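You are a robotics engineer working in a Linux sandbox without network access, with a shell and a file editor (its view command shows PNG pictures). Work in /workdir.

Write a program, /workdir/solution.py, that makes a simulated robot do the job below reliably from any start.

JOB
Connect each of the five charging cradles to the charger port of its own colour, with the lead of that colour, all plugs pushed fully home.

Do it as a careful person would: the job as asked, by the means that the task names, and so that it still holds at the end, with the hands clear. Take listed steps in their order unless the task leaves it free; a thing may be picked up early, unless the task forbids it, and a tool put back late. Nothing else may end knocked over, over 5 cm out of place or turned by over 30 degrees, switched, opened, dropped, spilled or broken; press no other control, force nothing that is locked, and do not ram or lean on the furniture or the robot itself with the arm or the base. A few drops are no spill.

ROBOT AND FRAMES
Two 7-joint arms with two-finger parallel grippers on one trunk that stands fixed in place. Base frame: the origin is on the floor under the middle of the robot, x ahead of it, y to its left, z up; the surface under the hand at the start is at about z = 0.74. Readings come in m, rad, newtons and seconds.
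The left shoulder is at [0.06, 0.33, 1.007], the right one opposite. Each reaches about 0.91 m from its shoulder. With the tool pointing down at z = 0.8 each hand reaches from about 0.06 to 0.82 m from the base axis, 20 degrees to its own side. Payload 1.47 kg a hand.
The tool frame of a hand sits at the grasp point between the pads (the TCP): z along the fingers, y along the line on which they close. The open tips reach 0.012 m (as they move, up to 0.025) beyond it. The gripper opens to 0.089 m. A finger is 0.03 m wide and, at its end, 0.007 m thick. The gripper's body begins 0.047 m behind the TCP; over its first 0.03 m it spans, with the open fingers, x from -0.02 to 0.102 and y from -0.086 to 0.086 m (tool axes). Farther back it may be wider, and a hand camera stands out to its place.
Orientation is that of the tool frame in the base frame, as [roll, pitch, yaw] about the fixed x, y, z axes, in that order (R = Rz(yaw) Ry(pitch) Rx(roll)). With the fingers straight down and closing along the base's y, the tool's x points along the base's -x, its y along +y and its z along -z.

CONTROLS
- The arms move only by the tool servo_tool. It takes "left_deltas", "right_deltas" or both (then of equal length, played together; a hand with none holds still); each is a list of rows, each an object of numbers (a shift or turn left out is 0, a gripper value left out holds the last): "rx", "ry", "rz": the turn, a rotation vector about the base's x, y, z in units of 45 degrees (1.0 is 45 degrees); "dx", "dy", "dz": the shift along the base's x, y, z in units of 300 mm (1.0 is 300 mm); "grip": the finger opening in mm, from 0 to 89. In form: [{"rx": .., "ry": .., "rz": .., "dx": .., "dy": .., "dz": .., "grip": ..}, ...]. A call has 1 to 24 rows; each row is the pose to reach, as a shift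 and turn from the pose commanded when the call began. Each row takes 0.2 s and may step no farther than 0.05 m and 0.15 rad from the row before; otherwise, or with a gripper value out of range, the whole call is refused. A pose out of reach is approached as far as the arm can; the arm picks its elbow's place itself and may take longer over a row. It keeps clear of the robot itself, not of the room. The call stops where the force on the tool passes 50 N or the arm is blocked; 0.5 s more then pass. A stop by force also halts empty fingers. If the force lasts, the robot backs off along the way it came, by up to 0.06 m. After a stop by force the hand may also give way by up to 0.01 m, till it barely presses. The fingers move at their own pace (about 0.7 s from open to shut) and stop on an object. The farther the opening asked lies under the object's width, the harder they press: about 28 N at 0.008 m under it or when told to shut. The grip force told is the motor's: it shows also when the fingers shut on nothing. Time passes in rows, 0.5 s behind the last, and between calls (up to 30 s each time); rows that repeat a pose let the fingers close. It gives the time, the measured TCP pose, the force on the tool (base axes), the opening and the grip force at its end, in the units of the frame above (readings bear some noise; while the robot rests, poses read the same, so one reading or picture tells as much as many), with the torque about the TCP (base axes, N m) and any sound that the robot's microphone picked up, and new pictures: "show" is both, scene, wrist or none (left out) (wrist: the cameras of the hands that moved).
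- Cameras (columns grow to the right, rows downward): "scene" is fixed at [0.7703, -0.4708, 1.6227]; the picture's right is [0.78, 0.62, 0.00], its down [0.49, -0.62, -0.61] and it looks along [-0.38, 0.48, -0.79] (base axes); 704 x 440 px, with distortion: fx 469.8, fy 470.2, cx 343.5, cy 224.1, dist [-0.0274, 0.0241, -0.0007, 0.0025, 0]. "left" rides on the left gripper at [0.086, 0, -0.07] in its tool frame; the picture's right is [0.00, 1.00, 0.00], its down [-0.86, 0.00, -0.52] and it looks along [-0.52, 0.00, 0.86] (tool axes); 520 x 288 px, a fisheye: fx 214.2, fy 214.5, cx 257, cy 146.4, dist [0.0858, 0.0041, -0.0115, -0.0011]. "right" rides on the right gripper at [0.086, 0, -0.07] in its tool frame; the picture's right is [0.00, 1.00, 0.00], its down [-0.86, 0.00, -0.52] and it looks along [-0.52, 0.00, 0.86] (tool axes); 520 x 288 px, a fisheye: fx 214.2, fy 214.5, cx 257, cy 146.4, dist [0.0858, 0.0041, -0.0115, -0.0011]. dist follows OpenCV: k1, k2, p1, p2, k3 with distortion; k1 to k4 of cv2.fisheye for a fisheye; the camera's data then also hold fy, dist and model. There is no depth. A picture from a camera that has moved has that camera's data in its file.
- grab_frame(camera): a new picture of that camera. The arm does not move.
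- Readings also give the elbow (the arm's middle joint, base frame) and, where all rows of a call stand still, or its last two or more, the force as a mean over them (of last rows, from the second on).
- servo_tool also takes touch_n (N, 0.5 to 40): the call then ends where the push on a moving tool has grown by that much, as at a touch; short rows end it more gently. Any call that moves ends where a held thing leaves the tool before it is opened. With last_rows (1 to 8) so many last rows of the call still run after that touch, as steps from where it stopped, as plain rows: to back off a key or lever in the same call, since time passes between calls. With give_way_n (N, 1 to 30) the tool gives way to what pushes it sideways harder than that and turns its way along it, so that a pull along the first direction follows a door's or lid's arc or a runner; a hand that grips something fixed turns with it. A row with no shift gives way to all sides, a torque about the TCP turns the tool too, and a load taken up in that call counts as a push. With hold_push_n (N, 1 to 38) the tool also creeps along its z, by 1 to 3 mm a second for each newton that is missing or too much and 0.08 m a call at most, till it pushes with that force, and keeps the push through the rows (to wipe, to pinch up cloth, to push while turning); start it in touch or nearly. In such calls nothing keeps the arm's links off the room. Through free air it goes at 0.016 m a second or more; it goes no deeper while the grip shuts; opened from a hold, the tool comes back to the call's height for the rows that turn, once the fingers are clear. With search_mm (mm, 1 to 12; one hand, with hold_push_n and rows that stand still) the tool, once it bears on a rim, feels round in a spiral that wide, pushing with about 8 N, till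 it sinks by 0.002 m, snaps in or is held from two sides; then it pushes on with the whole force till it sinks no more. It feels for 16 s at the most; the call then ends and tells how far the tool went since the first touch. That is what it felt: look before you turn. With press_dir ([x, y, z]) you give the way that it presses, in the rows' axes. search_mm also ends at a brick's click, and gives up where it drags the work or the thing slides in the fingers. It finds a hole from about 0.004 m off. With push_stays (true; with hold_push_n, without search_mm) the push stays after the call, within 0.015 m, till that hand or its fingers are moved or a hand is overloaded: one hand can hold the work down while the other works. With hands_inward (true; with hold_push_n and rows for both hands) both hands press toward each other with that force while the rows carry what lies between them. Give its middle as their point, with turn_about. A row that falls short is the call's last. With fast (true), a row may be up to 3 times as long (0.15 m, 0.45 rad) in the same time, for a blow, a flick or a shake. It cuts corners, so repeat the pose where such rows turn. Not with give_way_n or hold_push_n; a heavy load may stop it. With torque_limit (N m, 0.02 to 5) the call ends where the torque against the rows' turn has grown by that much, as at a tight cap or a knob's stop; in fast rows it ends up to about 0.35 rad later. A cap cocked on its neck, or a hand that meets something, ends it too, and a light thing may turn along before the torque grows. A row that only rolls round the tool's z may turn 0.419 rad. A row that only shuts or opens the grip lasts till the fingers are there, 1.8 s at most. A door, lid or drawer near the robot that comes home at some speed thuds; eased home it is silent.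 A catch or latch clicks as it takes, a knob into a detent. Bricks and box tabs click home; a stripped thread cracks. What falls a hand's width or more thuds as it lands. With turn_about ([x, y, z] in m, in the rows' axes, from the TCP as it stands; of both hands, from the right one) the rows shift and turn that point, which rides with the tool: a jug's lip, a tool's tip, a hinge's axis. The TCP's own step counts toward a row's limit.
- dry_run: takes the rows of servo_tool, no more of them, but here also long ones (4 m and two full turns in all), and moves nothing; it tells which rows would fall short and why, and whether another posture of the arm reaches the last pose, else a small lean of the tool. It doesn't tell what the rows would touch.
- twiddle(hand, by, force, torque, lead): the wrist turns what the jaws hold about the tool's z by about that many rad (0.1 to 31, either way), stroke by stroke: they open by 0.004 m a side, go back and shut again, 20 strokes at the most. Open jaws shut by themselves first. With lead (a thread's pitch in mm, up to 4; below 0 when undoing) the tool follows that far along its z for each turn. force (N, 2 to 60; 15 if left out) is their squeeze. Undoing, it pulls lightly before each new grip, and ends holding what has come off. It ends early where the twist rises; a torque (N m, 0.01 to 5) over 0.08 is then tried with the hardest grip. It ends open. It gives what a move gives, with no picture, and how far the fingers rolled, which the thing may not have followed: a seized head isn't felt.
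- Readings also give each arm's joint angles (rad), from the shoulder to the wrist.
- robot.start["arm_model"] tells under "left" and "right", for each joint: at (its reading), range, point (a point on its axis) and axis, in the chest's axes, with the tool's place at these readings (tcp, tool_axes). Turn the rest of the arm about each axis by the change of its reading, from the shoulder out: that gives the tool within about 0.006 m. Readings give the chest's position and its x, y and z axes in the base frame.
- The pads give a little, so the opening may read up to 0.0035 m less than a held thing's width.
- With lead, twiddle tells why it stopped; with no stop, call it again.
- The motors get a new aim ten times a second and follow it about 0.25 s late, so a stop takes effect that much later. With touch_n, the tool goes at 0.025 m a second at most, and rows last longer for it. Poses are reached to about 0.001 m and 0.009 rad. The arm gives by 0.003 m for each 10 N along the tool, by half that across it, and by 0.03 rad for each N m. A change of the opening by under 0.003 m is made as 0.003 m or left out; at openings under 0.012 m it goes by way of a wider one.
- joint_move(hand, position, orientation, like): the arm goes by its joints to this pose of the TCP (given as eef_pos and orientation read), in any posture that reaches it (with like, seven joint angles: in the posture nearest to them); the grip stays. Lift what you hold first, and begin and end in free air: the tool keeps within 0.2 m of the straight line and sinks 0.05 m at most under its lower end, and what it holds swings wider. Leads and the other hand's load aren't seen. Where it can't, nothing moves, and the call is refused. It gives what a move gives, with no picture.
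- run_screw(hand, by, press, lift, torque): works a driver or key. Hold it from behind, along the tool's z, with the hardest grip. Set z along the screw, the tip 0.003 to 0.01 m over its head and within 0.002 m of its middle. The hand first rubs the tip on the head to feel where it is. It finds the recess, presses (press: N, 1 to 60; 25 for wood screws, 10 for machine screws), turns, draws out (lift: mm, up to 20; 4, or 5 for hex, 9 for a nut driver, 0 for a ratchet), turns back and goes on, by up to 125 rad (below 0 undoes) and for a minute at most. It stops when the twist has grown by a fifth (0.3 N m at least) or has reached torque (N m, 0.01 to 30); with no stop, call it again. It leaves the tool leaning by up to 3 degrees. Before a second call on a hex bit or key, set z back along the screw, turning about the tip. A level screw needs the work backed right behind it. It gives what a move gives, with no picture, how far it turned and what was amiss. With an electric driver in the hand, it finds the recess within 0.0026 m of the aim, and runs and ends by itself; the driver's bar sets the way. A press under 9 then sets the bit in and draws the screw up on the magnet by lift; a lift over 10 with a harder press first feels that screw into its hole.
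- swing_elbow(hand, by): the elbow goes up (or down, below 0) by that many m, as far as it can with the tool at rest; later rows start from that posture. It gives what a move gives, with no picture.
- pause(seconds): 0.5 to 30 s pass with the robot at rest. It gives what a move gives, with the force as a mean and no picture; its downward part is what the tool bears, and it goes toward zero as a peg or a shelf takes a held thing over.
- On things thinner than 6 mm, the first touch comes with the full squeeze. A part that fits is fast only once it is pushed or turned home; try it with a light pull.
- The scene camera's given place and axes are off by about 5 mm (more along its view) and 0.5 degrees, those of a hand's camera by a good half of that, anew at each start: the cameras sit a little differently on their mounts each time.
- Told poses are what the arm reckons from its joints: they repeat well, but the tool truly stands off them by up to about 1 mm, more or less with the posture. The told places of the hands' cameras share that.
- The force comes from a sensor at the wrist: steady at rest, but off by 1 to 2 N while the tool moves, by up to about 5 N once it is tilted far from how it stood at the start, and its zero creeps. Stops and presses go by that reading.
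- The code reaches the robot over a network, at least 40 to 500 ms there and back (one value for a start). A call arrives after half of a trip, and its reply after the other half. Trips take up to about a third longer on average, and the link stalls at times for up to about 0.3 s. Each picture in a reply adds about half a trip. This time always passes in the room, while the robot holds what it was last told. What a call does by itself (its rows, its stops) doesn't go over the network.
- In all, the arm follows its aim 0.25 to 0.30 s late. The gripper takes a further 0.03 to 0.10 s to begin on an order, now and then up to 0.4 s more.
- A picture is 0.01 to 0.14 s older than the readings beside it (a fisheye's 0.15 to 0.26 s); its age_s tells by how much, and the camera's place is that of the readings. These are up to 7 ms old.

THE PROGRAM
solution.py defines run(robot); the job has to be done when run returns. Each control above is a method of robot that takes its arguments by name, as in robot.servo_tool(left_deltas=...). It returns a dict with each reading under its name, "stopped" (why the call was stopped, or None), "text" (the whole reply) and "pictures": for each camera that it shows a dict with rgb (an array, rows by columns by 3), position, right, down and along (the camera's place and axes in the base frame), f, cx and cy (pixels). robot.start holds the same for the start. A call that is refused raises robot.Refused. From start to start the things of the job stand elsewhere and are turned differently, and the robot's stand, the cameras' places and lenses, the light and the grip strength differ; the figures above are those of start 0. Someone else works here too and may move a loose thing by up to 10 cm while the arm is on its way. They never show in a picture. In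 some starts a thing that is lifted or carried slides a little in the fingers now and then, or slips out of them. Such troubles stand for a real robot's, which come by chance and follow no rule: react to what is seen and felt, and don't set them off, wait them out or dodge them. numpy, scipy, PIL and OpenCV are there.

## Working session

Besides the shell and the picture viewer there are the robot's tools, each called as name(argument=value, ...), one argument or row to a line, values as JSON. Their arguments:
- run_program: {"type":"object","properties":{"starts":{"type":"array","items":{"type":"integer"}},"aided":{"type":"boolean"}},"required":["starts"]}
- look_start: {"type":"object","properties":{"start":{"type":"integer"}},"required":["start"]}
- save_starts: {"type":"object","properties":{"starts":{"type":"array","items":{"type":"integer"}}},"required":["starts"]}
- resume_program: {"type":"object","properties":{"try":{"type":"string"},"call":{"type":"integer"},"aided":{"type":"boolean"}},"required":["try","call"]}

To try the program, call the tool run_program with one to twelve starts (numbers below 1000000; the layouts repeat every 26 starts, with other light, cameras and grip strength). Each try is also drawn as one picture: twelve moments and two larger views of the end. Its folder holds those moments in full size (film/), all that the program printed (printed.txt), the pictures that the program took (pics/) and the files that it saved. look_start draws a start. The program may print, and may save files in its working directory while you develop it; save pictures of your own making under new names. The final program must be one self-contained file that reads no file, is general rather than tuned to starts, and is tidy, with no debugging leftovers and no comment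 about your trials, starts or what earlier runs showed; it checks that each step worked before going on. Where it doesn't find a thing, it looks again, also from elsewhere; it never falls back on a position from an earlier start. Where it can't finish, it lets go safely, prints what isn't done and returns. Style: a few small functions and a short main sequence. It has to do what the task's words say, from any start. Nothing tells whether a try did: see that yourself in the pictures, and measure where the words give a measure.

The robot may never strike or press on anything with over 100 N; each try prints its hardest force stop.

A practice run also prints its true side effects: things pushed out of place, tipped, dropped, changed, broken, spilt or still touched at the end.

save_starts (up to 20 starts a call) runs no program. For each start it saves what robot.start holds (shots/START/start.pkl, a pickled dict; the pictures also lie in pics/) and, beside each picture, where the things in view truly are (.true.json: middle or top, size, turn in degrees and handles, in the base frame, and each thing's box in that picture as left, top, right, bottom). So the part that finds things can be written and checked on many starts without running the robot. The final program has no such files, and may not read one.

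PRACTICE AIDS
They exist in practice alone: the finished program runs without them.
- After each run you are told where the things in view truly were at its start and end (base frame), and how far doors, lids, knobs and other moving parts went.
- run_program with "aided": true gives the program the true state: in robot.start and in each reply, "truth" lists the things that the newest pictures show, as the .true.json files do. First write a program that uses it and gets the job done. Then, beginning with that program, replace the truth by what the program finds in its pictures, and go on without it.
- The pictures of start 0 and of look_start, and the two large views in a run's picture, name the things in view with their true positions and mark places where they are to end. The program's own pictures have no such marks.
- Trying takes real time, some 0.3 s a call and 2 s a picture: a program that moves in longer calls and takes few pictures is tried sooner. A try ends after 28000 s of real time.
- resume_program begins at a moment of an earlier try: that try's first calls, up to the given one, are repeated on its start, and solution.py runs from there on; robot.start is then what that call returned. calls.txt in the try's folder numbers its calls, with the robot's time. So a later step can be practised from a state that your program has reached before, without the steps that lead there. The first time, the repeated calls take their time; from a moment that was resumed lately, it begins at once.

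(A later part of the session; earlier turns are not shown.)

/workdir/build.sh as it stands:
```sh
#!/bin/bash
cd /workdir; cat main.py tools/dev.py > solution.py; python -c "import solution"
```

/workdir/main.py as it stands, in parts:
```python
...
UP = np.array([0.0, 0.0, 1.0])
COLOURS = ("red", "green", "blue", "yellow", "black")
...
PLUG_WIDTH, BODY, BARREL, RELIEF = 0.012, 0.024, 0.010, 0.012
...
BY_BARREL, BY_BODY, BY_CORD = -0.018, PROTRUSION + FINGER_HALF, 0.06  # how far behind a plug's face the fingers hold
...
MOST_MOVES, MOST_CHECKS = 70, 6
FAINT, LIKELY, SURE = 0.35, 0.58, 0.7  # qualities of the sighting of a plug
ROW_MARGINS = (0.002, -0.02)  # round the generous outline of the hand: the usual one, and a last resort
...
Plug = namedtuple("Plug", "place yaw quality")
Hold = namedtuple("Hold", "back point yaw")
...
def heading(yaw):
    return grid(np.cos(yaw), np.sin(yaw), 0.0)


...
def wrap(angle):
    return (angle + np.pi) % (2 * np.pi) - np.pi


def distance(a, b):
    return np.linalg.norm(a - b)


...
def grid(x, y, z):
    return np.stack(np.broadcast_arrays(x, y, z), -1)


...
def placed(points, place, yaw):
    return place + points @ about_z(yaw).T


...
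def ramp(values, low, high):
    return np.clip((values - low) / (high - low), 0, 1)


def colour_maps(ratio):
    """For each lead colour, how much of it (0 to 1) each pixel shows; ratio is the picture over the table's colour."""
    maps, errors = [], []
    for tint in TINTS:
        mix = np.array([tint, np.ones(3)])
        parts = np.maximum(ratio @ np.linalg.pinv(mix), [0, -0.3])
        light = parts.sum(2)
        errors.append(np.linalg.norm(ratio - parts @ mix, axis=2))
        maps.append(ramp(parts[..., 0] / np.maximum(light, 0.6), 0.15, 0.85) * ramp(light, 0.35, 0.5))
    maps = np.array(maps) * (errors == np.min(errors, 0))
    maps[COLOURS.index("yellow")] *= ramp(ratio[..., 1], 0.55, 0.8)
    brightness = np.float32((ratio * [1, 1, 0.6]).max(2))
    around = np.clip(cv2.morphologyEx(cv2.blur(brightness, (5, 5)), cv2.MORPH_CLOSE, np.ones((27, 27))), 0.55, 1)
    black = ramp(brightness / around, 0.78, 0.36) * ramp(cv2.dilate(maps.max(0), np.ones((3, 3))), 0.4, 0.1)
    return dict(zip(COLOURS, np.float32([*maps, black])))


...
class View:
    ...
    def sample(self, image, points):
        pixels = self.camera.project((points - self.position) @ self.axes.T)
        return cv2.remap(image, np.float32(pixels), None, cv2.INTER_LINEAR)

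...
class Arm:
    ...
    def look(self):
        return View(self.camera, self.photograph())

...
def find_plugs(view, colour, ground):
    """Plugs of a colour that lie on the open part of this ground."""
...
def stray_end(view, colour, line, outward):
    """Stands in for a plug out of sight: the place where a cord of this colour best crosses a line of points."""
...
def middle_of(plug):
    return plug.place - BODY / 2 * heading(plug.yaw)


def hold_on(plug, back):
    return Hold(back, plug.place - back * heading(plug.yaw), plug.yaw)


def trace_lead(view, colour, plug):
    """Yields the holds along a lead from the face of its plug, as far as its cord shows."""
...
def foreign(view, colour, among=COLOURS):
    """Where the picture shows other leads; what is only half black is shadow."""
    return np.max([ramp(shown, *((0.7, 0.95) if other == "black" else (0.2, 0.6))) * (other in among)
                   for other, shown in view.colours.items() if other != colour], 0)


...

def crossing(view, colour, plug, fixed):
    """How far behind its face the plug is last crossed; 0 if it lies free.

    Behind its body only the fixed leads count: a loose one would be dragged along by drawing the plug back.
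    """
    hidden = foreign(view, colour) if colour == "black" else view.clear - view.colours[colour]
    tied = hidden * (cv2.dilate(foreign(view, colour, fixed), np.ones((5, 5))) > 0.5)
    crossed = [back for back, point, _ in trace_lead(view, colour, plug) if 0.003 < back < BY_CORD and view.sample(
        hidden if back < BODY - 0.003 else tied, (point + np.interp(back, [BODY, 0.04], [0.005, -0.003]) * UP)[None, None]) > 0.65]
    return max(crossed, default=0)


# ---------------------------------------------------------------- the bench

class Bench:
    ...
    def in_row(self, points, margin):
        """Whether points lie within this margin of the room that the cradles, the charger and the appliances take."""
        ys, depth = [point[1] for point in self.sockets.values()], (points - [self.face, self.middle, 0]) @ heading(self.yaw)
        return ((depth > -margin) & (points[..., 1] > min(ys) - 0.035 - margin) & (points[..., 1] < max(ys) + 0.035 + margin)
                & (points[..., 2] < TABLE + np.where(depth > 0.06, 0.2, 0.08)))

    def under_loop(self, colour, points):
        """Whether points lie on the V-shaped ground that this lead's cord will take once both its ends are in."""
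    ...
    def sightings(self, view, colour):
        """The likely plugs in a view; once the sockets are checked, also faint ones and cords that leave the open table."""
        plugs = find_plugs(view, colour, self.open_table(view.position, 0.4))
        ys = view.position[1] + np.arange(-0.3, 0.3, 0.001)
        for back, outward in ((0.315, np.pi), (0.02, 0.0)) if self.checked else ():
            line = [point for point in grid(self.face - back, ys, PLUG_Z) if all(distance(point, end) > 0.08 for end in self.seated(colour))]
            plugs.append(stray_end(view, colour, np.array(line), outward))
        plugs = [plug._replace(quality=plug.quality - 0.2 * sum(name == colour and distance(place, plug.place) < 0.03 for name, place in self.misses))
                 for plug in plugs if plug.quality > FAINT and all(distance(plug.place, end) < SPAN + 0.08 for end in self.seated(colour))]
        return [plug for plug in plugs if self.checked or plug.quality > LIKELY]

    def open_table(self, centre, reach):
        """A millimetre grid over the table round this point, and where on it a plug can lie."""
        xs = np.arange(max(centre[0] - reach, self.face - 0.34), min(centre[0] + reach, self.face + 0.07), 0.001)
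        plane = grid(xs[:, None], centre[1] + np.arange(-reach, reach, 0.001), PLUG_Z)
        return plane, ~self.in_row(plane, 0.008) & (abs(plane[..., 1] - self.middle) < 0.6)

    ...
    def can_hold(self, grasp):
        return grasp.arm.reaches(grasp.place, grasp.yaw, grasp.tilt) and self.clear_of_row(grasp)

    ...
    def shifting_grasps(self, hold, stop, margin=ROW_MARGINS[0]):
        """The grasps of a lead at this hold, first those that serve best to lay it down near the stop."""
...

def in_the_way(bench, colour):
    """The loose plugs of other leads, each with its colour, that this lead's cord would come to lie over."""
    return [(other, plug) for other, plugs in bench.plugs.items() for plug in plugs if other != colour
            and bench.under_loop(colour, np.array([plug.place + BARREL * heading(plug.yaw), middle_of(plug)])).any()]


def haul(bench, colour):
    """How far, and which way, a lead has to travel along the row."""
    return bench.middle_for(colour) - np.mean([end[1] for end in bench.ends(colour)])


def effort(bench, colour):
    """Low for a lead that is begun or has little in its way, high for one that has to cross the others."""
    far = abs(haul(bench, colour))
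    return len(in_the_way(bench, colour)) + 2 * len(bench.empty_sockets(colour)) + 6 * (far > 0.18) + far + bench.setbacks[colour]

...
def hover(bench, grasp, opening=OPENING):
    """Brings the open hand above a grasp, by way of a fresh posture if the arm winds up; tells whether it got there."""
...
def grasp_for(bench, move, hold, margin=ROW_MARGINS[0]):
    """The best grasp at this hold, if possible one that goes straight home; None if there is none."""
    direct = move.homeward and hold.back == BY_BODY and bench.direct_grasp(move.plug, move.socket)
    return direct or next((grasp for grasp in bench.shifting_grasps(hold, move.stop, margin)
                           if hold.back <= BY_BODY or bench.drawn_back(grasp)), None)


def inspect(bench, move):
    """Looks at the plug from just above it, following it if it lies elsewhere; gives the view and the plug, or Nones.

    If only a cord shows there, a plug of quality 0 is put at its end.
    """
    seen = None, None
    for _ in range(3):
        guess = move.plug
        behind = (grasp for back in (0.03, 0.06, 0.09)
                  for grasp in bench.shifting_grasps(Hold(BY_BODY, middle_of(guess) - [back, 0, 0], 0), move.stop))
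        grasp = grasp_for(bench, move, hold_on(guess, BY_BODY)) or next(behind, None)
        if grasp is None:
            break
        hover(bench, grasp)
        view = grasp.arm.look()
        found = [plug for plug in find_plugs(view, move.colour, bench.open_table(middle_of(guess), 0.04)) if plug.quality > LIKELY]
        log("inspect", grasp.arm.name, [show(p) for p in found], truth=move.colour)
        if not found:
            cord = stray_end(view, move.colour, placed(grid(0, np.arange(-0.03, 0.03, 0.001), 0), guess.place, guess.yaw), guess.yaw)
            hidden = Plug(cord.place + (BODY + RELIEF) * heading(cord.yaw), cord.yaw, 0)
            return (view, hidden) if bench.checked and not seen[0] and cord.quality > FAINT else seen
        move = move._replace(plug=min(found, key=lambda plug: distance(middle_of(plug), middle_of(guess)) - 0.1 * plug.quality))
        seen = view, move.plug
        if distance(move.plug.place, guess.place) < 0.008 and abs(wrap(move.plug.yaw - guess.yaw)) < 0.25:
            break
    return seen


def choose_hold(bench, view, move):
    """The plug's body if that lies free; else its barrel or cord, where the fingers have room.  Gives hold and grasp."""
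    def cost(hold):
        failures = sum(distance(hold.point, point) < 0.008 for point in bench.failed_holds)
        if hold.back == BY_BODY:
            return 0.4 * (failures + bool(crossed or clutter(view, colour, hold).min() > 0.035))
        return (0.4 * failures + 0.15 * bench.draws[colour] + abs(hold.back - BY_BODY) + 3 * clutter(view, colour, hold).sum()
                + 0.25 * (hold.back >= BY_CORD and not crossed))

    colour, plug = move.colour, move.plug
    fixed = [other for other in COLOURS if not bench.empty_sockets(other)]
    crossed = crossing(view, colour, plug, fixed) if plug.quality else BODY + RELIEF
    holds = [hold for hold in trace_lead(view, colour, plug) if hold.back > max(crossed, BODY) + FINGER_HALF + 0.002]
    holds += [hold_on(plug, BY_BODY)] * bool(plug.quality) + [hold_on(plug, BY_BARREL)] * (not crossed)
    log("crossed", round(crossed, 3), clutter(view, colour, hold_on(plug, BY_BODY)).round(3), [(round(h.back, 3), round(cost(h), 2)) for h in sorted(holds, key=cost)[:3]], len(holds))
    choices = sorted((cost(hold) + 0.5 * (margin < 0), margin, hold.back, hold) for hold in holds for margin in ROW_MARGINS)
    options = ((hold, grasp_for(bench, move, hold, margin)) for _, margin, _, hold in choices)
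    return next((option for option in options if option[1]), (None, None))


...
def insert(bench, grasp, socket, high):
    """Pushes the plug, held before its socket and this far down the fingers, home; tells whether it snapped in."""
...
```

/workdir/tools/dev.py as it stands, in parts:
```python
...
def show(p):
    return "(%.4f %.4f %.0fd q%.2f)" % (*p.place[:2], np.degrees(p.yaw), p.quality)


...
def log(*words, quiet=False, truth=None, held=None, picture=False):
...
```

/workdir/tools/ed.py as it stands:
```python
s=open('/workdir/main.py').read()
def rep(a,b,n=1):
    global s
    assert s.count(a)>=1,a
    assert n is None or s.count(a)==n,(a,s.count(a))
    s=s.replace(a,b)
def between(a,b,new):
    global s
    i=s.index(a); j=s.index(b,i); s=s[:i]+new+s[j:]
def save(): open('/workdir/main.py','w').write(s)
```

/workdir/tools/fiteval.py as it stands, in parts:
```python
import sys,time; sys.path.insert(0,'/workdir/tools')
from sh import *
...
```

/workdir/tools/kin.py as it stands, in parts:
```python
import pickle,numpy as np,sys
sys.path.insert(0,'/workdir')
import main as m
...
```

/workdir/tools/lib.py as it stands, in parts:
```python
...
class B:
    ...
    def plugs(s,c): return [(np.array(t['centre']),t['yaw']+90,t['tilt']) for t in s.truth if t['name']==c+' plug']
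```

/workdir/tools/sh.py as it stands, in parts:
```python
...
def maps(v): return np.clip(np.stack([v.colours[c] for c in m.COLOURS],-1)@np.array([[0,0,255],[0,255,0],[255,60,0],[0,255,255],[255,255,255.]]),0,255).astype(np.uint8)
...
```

View /workdir/v/a.png

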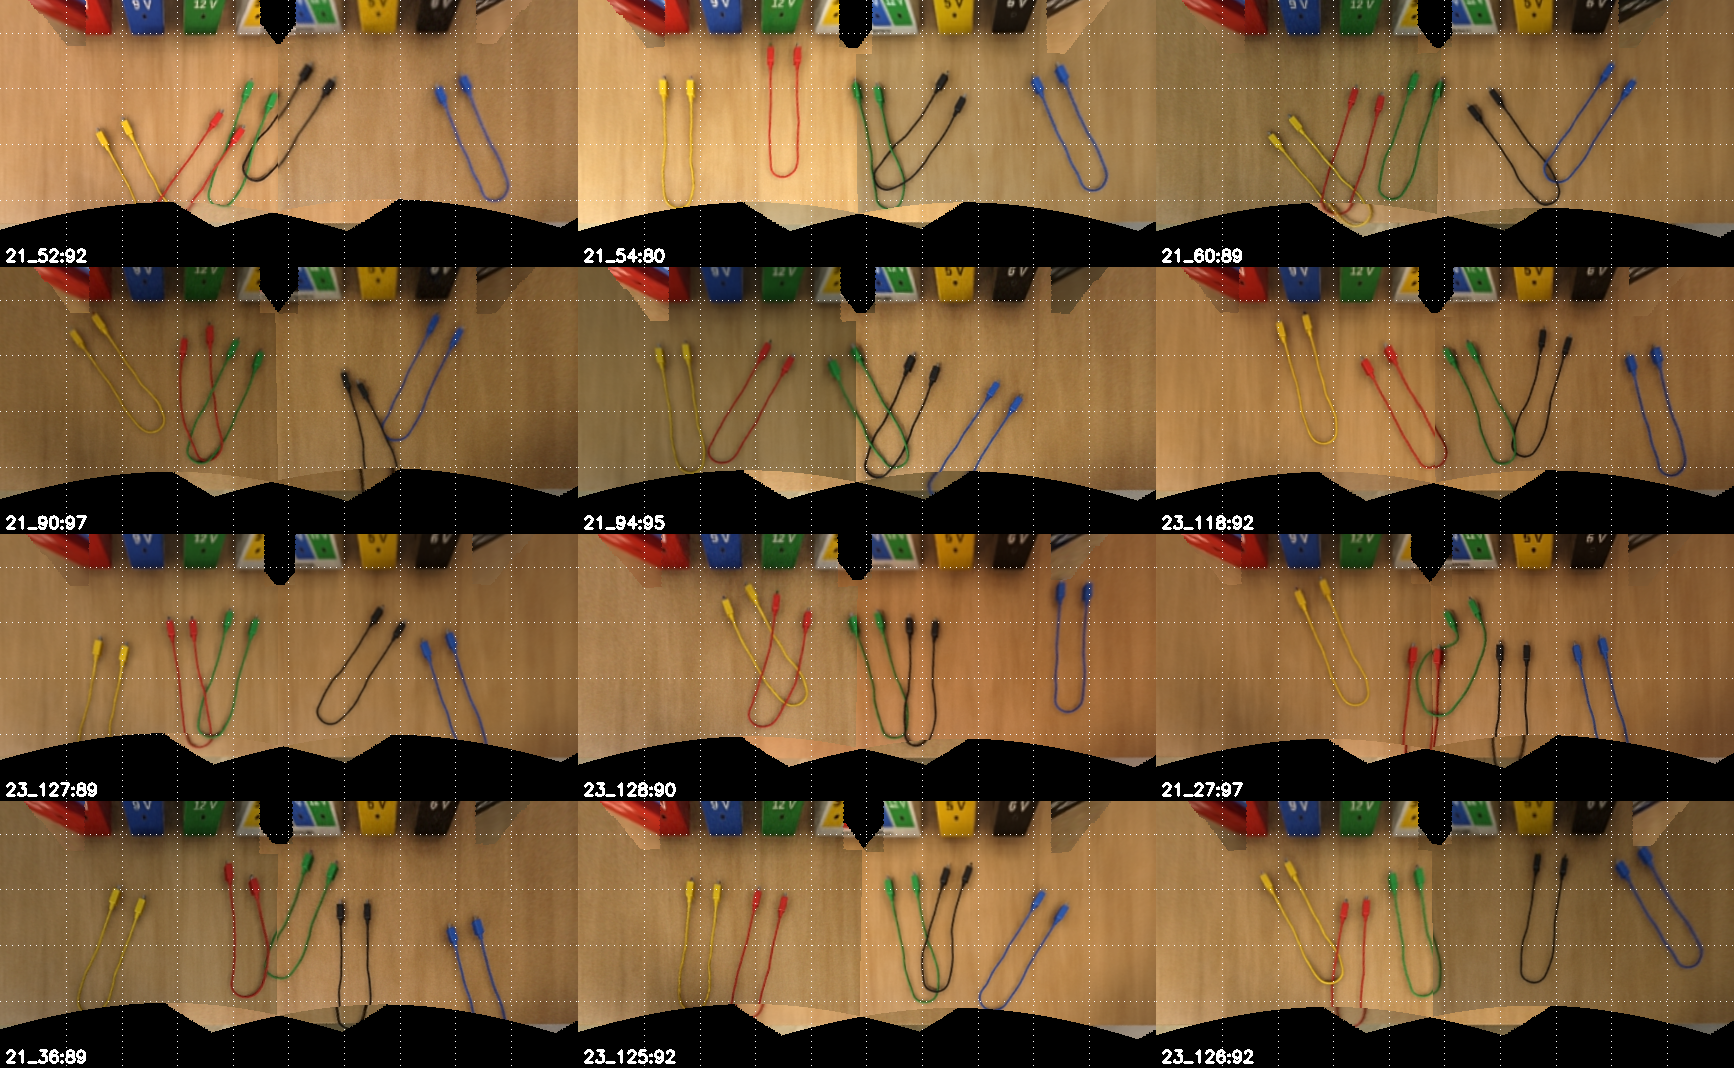

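```bash
cd /workdir; python - <<'E'
import glob,re,numpy as np
rows=[]
for f in sorted(glob.glob('runs/02[13]*/log.txt')+glob.glob('runs/018*/log.txt')):
    for l in open(f):
        if ' inspect ' in l and 'TRUE' in l:
            a,b=l.split('| TRUE'); F=re.findall(r"\(([-\d.]+) ([-\d.]+) ([-\d]+)d q([\d.]+)",a); T=re.findall(r"\(([-\d.]+) ([-\d.]+) ([\d.]+) ([-\d]+)d",b)
            if not F or not T: continue
            x,y,d,q=map(float,F[0]); mid=np.array([x,y])-0.013*np.array([np.cos(np.radians(d)),np.sin(np.radians(d))])
            e=min(np.linalg.norm(mid-(np.array([float(t[0]),float(t[1])])-0.013*np.array([np.cos(np.radians(float(t[3]))),np.sin(np.radians(float(t[3])))]))) for t in T)
            rows.append((q,e*1000,'black' in l))
R=np.array(rows)
for lo,hi in ((.55,.7),(.7,.75),(.75,.8),(.8,.85),(.85,.9),(.9,1.1)):
    k=(R[:,0]>=lo)&(R[:,0]<hi); print(lo,hi,k.sum(),np.percentile(R[k,1],[50,75,90]).round(1),(R[k,1]>4).mean().round(2))
E
python - <<'E'
import sys; sys.path.insert(0,'/workdir/tools')
from ed import *
rep("FAINT, LIKELY, SURE = 0.35, 0.58, 0.7  #","FAINT, LIKELY, SURE, SHARP = 0.35, 0.58, 0.7, 0.85  #")
rep('''    maps[COLOURS.index("yellow")] *= ramp(ratio[..., 1], 0.55, 0.8)
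''','''    maps[COLOURS.index("yellow")] *= ramp(ratio[..., 1], 0.55, 0.8)
    maps[COLOURS.index("blue")] *= ramp(ratio[..., 2], 0.7, 1.0)
''')
between('def crossing(','# ---------------------------------------------------------------- the bench','''def crossing(view, colour, plug, leads, reach):
    """How far behind its face a plug is last crossed: by anything on its body, by these leads on its cord; else 0."""
    hidden = foreign(view, colour) if colour == "black" else view.clear - view.colours[colour]
    tied = hidden * (cv2.dilate(foreign(view, colour, leads), np.ones((5, 5))) > 0.5)
    crossed = [back for back, point, _ in trace_lead(view, colour, plug) if 0.003 < back < reach and view.sample(
        hidden if back < BODY - 0.003 else tied, (point + np.interp(back, [BODY, 0.04], [0.005, -0.003]) * UP)[None, None]) > 0.65]
    return max(crossed, default=0)


''')
rep("crossing(view, colour, plug, fixed) if","crossing(view, colour, plug, fixed, BY_CORD) if")
rep('''        plugs = find_plugs(view, colour, self.open_table(view.position, 0.4))
''','''        plugs = [plug for plug in find_plugs(view, colour, self.open_table(view.position, 0.4)) if not self.in_row(middle_of(plug), 0)]
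''')
between('def in_the_way(','def haul(','''def in_the_way(bench, colour):
    """The loose plugs of other leads, each with its colour, that this lead's cord would come to lie over.

    One whose cord runs under this lead is left out: carrying it aside would wind the two cords together.
    """
    def runs_under(other, plug):
        view = min(bench.views, key=lambda view: distance(view.position, plug.place))
        return crossing(view, other, plug, [colour], 0.13) > BODY

    return [(other, plug) for other, plugs in bench.plugs.items() for plug in plugs if other != colour
            and bench.under_loop(colour, np.array([plug.place + BARREL * heading(plug.yaw), middle_of(plug)])).any()
            and not runs_under(other, plug)]


''')
between('def inspect(','def choose_hold(','''def close_look(bench, grasp, move):
    """Sights the plug from above this grasp, and from beside it while glare or a cord blurs it; gives view and plug, or None."""
    middle, best = middle_of(move.plug), (None, None)
    for aside in (0, 0.08, -0.08):
        stand = grasp._replace(place=grasp.place + aside * heading(grasp.yaw + np.pi / 2))
        quality = best[1].quality if best[1] else 0
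        if aside == 0 or (quality < SHARP and bench.can_hold(stand)):
            hover(bench, stand)
            view = grasp.arm.look()
            found = [plug for plug in find_plugs(view, move.colour, bench.open_table(middle, 0.04)) if plug.quality > LIKELY]
            log("inspect" if aside == 0 else "beside", grasp.arm.name, [show(p) for p in found], truth=move.colour)
            plug = min(found, key=lambda plug: distance(middle_of(plug), middle) - 0.1 * plug.quality, default=None)
            if aside == 0 or (plug and plug.quality > quality + 0.06):
                best = view, plug
    return best


def inspect(bench, move):
    """Looks at the plug from close by, following it if it lies elsewhere; gives the view and the plug, or Nones.

    If only a cord shows there, a plug of quality 0 is put at its end.
    """
    seen = None, None
    for _ in range(3):
        guess = move.plug
        behind = (grasp for back in (0.03, 0.06, 0.09)
                  for grasp in bench.shifting_grasps(Hold(BY_BODY, middle_of(guess) - [back, 0, 0], 0), move.stop))
        grasp = grasp_for(bench, move, hold_on(guess, BY_BODY)) or next(behind, None)
        if grasp is None:
            break
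        view, plug = close_look(bench, grasp, move)
        if not plug:
            cord = stray_end(view, move.colour, placed(grid(0, np.arange(-0.03, 0.03, 0.001), 0), guess.place, guess.yaw), guess.yaw)
            hidden = Plug(cord.place + (BODY + RELIEF) * heading(cord.yaw), cord.yaw, 0)
            return (view, hidden) if bench.checked and not seen[0] and cord.quality > FAINT else seen
        seen, move = (view, plug), move._replace(plug=plug)
        if distance(plug.place, guess.place) < 0.008 and abs(wrap(plug.yaw - guess.yaw)) < 0.25:
            break
    return seen


''')
rep('''    """The plug's body if that lies free; else its barrel or cord, where the fingers have room.  Gives hold and grasp."""
''','''    """The plug's body if that lies free; else its barrel or cord, where the fingers have room.  Gives hold and grasp.

    Only leads that are plugged in count as pinning its cord: a loose one would be dragged along by drawing the plug back.
    """
''')
save()
E
./build.sh; cat tools/fiteval.py | head -40
```

```text
0.55 0.7 29 [13.3 13.8 16. ] 0.9
0.7 0.75 13 [ 4.4  6.9 13.9] 0.54
0.75 0.8 31 [3.3 6.8 9.5] 0.35
0.8 0.85 39 [2.1 3.8 8. ] 0.26
0.85 0.9 128 [1.9 3.2 4.6] 0.14
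0.9 1.1 525 [1.3 1.7 2.2] 0.01
import sys,time; sys.path.insert(0,'/workdir/tools')
from sh import *
from top import row
import re,os
# close-ups used by inspect: compare fits with truth
def cases(runs):
    for run in runs:
        S=shots(run)
        for l in open(f'/workdir/runs/{run}/log.txt'):
            w=l.split()
            if len(w)>3 and w[2]=='MOVE': col=w[3].strip("(',")
            if len(w)>3 and w[2]=='inspect':
                n=int(w[1][1:])
                if n in S: yield run,n,col
if __name__=='__main__':
    runs=[os.path.basename(p) for a in sys.argv[1:] for p in sorted(glob.glob(f'/workdir/runs/{a}*')) if 'sockets left' in open(p+'/log.txt').read()]
    E=[];t=time.time();seen=set()
    for run,n,col in cases(runs):
        v=view(run,n); tcp=v.shot[0]
        T=[t_ for t_ in v.truth or [] if t_['name'].startswith(col) and t_['name'].endswith('plug') and t_['centre'][2]<0.76]
        if not T: continue
        t_=min(T,key=lambda t_:np.linalg.norm(np.array(t_['centre'])[:2]-tcp[:2])); c=np.array(t_['centre'])
        key=(run,col,tuple(c.round(2)),round(np.arctan2(*v.shot[1][:2,1]),1))
        if key in seen or np.linalg.norm(c[:2]-tcp[:2])>0.07: continue
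        seen.add(key)
        xs=np.arange(-.04,.04,.001); G=m.grid(c[0]+xs[:,None],c[1]+xs,m.PLUG_Z)
        P=m.find_plugs(v,col,(G,np.ones(G.shape[:2],bool)))
        if not P: print(run,n,col,'NONE'); E.append(99); continue
        p=min(P,key=lambda p:m.distance(m.middle_of(p),c)); e=1000*np.linalg.norm((p.place-0.013*m.heading(p.yaw)-c)[:2]); dy=np.degrees(m.wrap(p.yaw-np.radians(t_['yaw']+90)))
        E.append(e)
        if e>2 or abs(dy)>6 or p.quality<0.7: print(run,n,col,'e %.1f dyaw %.0f (yaw %.0f) q %.2f z %.3f'%(e,dy,np.degrees(p.yaw),p.quality,c[2]))
    print(len(E),'median %.2f p90 %.2f'%(np.median(E),np.percentile(E,90)),'time',time.time()-t)
```

```bash
cd /workdir; export OMP_NUM_THREADS=1 OPENBLAS_NUM_THREADS=1; mkdir -p /tmp/old/tools; cp tools/main_v6.py /tmp/old/main.py; for f in sh top fiteval mont; do sed "s#sys.path.insert(0,'/workdir')#sys.path.insert(0,'/tmp/old')#; s#sys.path.insert(0,'/workdir/tools')#sys.path.insert(0,'/tmp/old/tools')#" tools/$f.py > /tmp/old/tools/$f.py; done
(cd /tmp/old; python tools/fiteval.py 021 023 > /tmp/old.txt) & python tools/fiteval.py 021 023 > /tmp/new.txt; wait; diff /tmp/old.txt /tmp/new.txt
```

```text
1c1
< 021_start27 187 black e 3.3 dyaw -0 (yaw 42) q 0.78 z 0.746
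---
> 021_start27 187 black e 3.3 dyaw -0 (yaw 42) q 0.82 z 0.746
6c6
< 021_start37 198 black e 3.0 dyaw 1 (yaw 48) q 0.82 z 0.746
---
> 021_start37 198 black e 2.9 dyaw 1 (yaw 48) q 0.82 z 0.746
17,20c17,20
< 021_start60 350 black e 1.6 dyaw 18 (yaw 119) q 0.84 z 0.746
< 021_start60 354 black e 12.4 dyaw -4 (yaw 97) q 0.66 z 0.746
< 021_start60 378 black e 9.6 dyaw -3 (yaw 99) q 0.75 z 0.746
< 021_start60 406 black e 10.2 dyaw -3 (yaw 75) q 0.58 z 0.747
---
> 021_start60 350 black e 1.6 dyaw 18 (yaw 119) q 0.83 z 0.746
> 021_start60 354 black e 12.3 dyaw -4 (yaw 97) q 0.67 z 0.746
> 021_start60 378 black e 9.5 dyaw -2 (yaw 100) q 0.75 z 0.746
> 021_start60 406 black e 9.8 dyaw -3 (yaw 75) q 0.65 z 0.747
22,23c22,23
< 021_start60 795 blue e 0.9 dyaw 179 (yaw -79) q 0.94 z 0.746
< 021_start60 830 blue e 0.4 dyaw -89 (yaw 36) q 0.93 z 0.747
---
> 021_start60 795 blue e 1.1 dyaw 179 (yaw -79) q 0.94 z 0.746
> 021_start60 830 blue e 0.4 dyaw -89 (yaw 36) q 0.94 z 0.747
30,35c30,34
< 021_start64 1136 blue e 2.1 dyaw -1 (yaw 29) q 0.85 z 0.746
< 021_start64 1159 blue e 2.0 dyaw -0 (yaw 19) q 0.95 z 0.746
< 021_start68 131 black e 2.4 dyaw 0 (yaw -5) q 0.83 z 0.746
< 021_start68 156 black e 3.6 dyaw 170 (yaw -171) q 0.71 z 0.751
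< 021_start68 165 black e 7.1 dyaw -116 (yaw -97) q 0.75 z 0.751
< 021_start68 199 black e 4.8 dyaw 3 (yaw 12) q 0.70 z 0.749
---
> 021_start64 1136 blue e 2.0 dyaw -1 (yaw 29) q 0.88 z 0.746
> 021_start68 131 black e 2.4 dyaw 0 (yaw -5) q 0.84 z 0.746
> 021_start68 156 black e 5.4 dyaw -156 (yaw -137) q 0.69 z 0.751
> 021_start68 165 black e 7.1 dyaw -116 (yaw -97) q 0.77 z 0.751
> 021_start68 199 black e 4.8 dyaw 3 (yaw 12) q 0.72 z 0.749
44a44
> 021_start90 500 blue e 2.0 dyaw -0 (yaw 30) q 0.85 z 0.746
62,63c62,63
< 023_start116 127 black e 2.8 dyaw -1 (yaw 26) q 0.88 z 0.746
< 023_start116 160 black e 4.2 dyaw 0 (yaw 40) q 0.83 z 0.746
---
> 023_start116 127 black e 2.7 dyaw -1 (yaw 26) q 0.88 z 0.746
> 023_start116 160 black e 4.1 dyaw 0 (yaw 40) q 0.82 z 0.746
68,69c68,69
< 023_start121 257 black e 2.6 dyaw 0 (yaw 46) q 0.85 z 0.746
< 023_start122 322 blue e 2.4 dyaw -1 (yaw 11) q 0.97 z 0.746
---
> 023_start121 257 black e 2.3 dyaw 0 (yaw 46) q 0.86 z 0.746
> 023_start122 322 blue e 2.3 dyaw -1 (yaw 11) q 0.97 z 0.746
71c71
< 023_start124 87 black e 2.2 dyaw -1 (yaw 23) q 0.90 z 0.746
---
> 023_start124 87 black e 2.2 dyaw -1 (yaw 23) q 0.91 z 0.746
81,82c81,82
< 023_start127 278 black e 2.1 dyaw -0 (yaw -33) q 0.89 z 0.746
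< 023_start127 312 black e 2.1 dyaw 1 (yaw -39) q 0.91 z 0.746
---
> 023_start127 278 black e 2.1 dyaw -0 (yaw -33) q 0.91 z 0.746
> 023_start127 312 black e 2.1 dyaw 1 (yaw -39) q 0.95 z 0.746
84c84
< 023_start127 373 blue e 2.4 dyaw -1 (yaw 19) q 0.94 z 0.746
---
> 023_start127 373 blue e 2.2 dyaw -1 (yaw 19) q 0.95 z 0.746
88,89c88,89
< 023_start142 123 black e 2.6 dyaw -22 (yaw 7) q 0.74 z 0.746
< 023_start142 191 black e 11.3 dyaw -1 (yaw 98) q 0.50 z 0.746
---
> 023_start142 123 black e 2.2 dyaw -21 (yaw 8) q 0.77 z 0.746
> 023_start142 191 black e 9.0 dyaw -0 (yaw 99) q 0.67 z 0.746
96c96
< 023_start142 599 black e 6.1 dyaw -4 (yaw 79) q 0.76 z 0.746
---
> 023_start142 599 black e 3.9 dyaw 15 (yaw 98) q 0.88 z 0.746
98,101c98,101
< 023_start142 637 black e 2.4 dyaw -18 (yaw 65) q 0.83 z 0.746
< 023_start142 641 black e 6.3 dyaw -5 (yaw 78) q 0.74 z 0.746
< 023_start142 668 black e 11.2 dyaw 36 (yaw 100) q 0.49 z 0.746
< 023_start142 727 black e 10.5 dyaw 37 (yaw 101) q 0.48 z 0.746
---
> 023_start142 637 black e 2.3 dyaw -20 (yaw 63) q 0.82 z 0.746
> 023_start142 641 black e 7.1 dyaw -4 (yaw 79) q 0.77 z 0.746
> 023_start142 668 black e 12.8 dyaw 36 (yaw 100) q 0.56 z 0.746
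> 023_start142 727 black e 11.3 dyaw 37 (yaw 101) q 0.61 z 0.746
103,105c103,105
< 023_start142 1151 black e 11.1 dyaw 31 (yaw 98) q 0.81 z 0.746
< 023_start142 1156 black e 12.1 dyaw 33 (yaw 100) q 0.42 z 0.746
< 023_start142 1185 black e 3.4 dyaw -1 (yaw 77) q 0.79 z 0.746
---
> 023_start142 1151 black e 10.5 dyaw 31 (yaw 98) q 0.81 z 0.746
> 023_start142 1156 black e 10.6 dyaw 33 (yaw 100) q 0.56 z 0.746
> 023_start142 1185 black e 2.5 dyaw 1 (yaw 79) q 0.82 z 0.746
107c107
< 023_start142 1255 blue e 2.2 dyaw -88 (yaw -2) q 0.77 z 0.747
---
> 023_start142 1255 blue e 2.0 dyaw -88 (yaw -2) q 0.77 z 0.747
115c115
< 457 median 1.36 p90 2.77 time 462.3396759033203
---
> 457 median 1.35 p90 2.72 time 461.4479739665985
```

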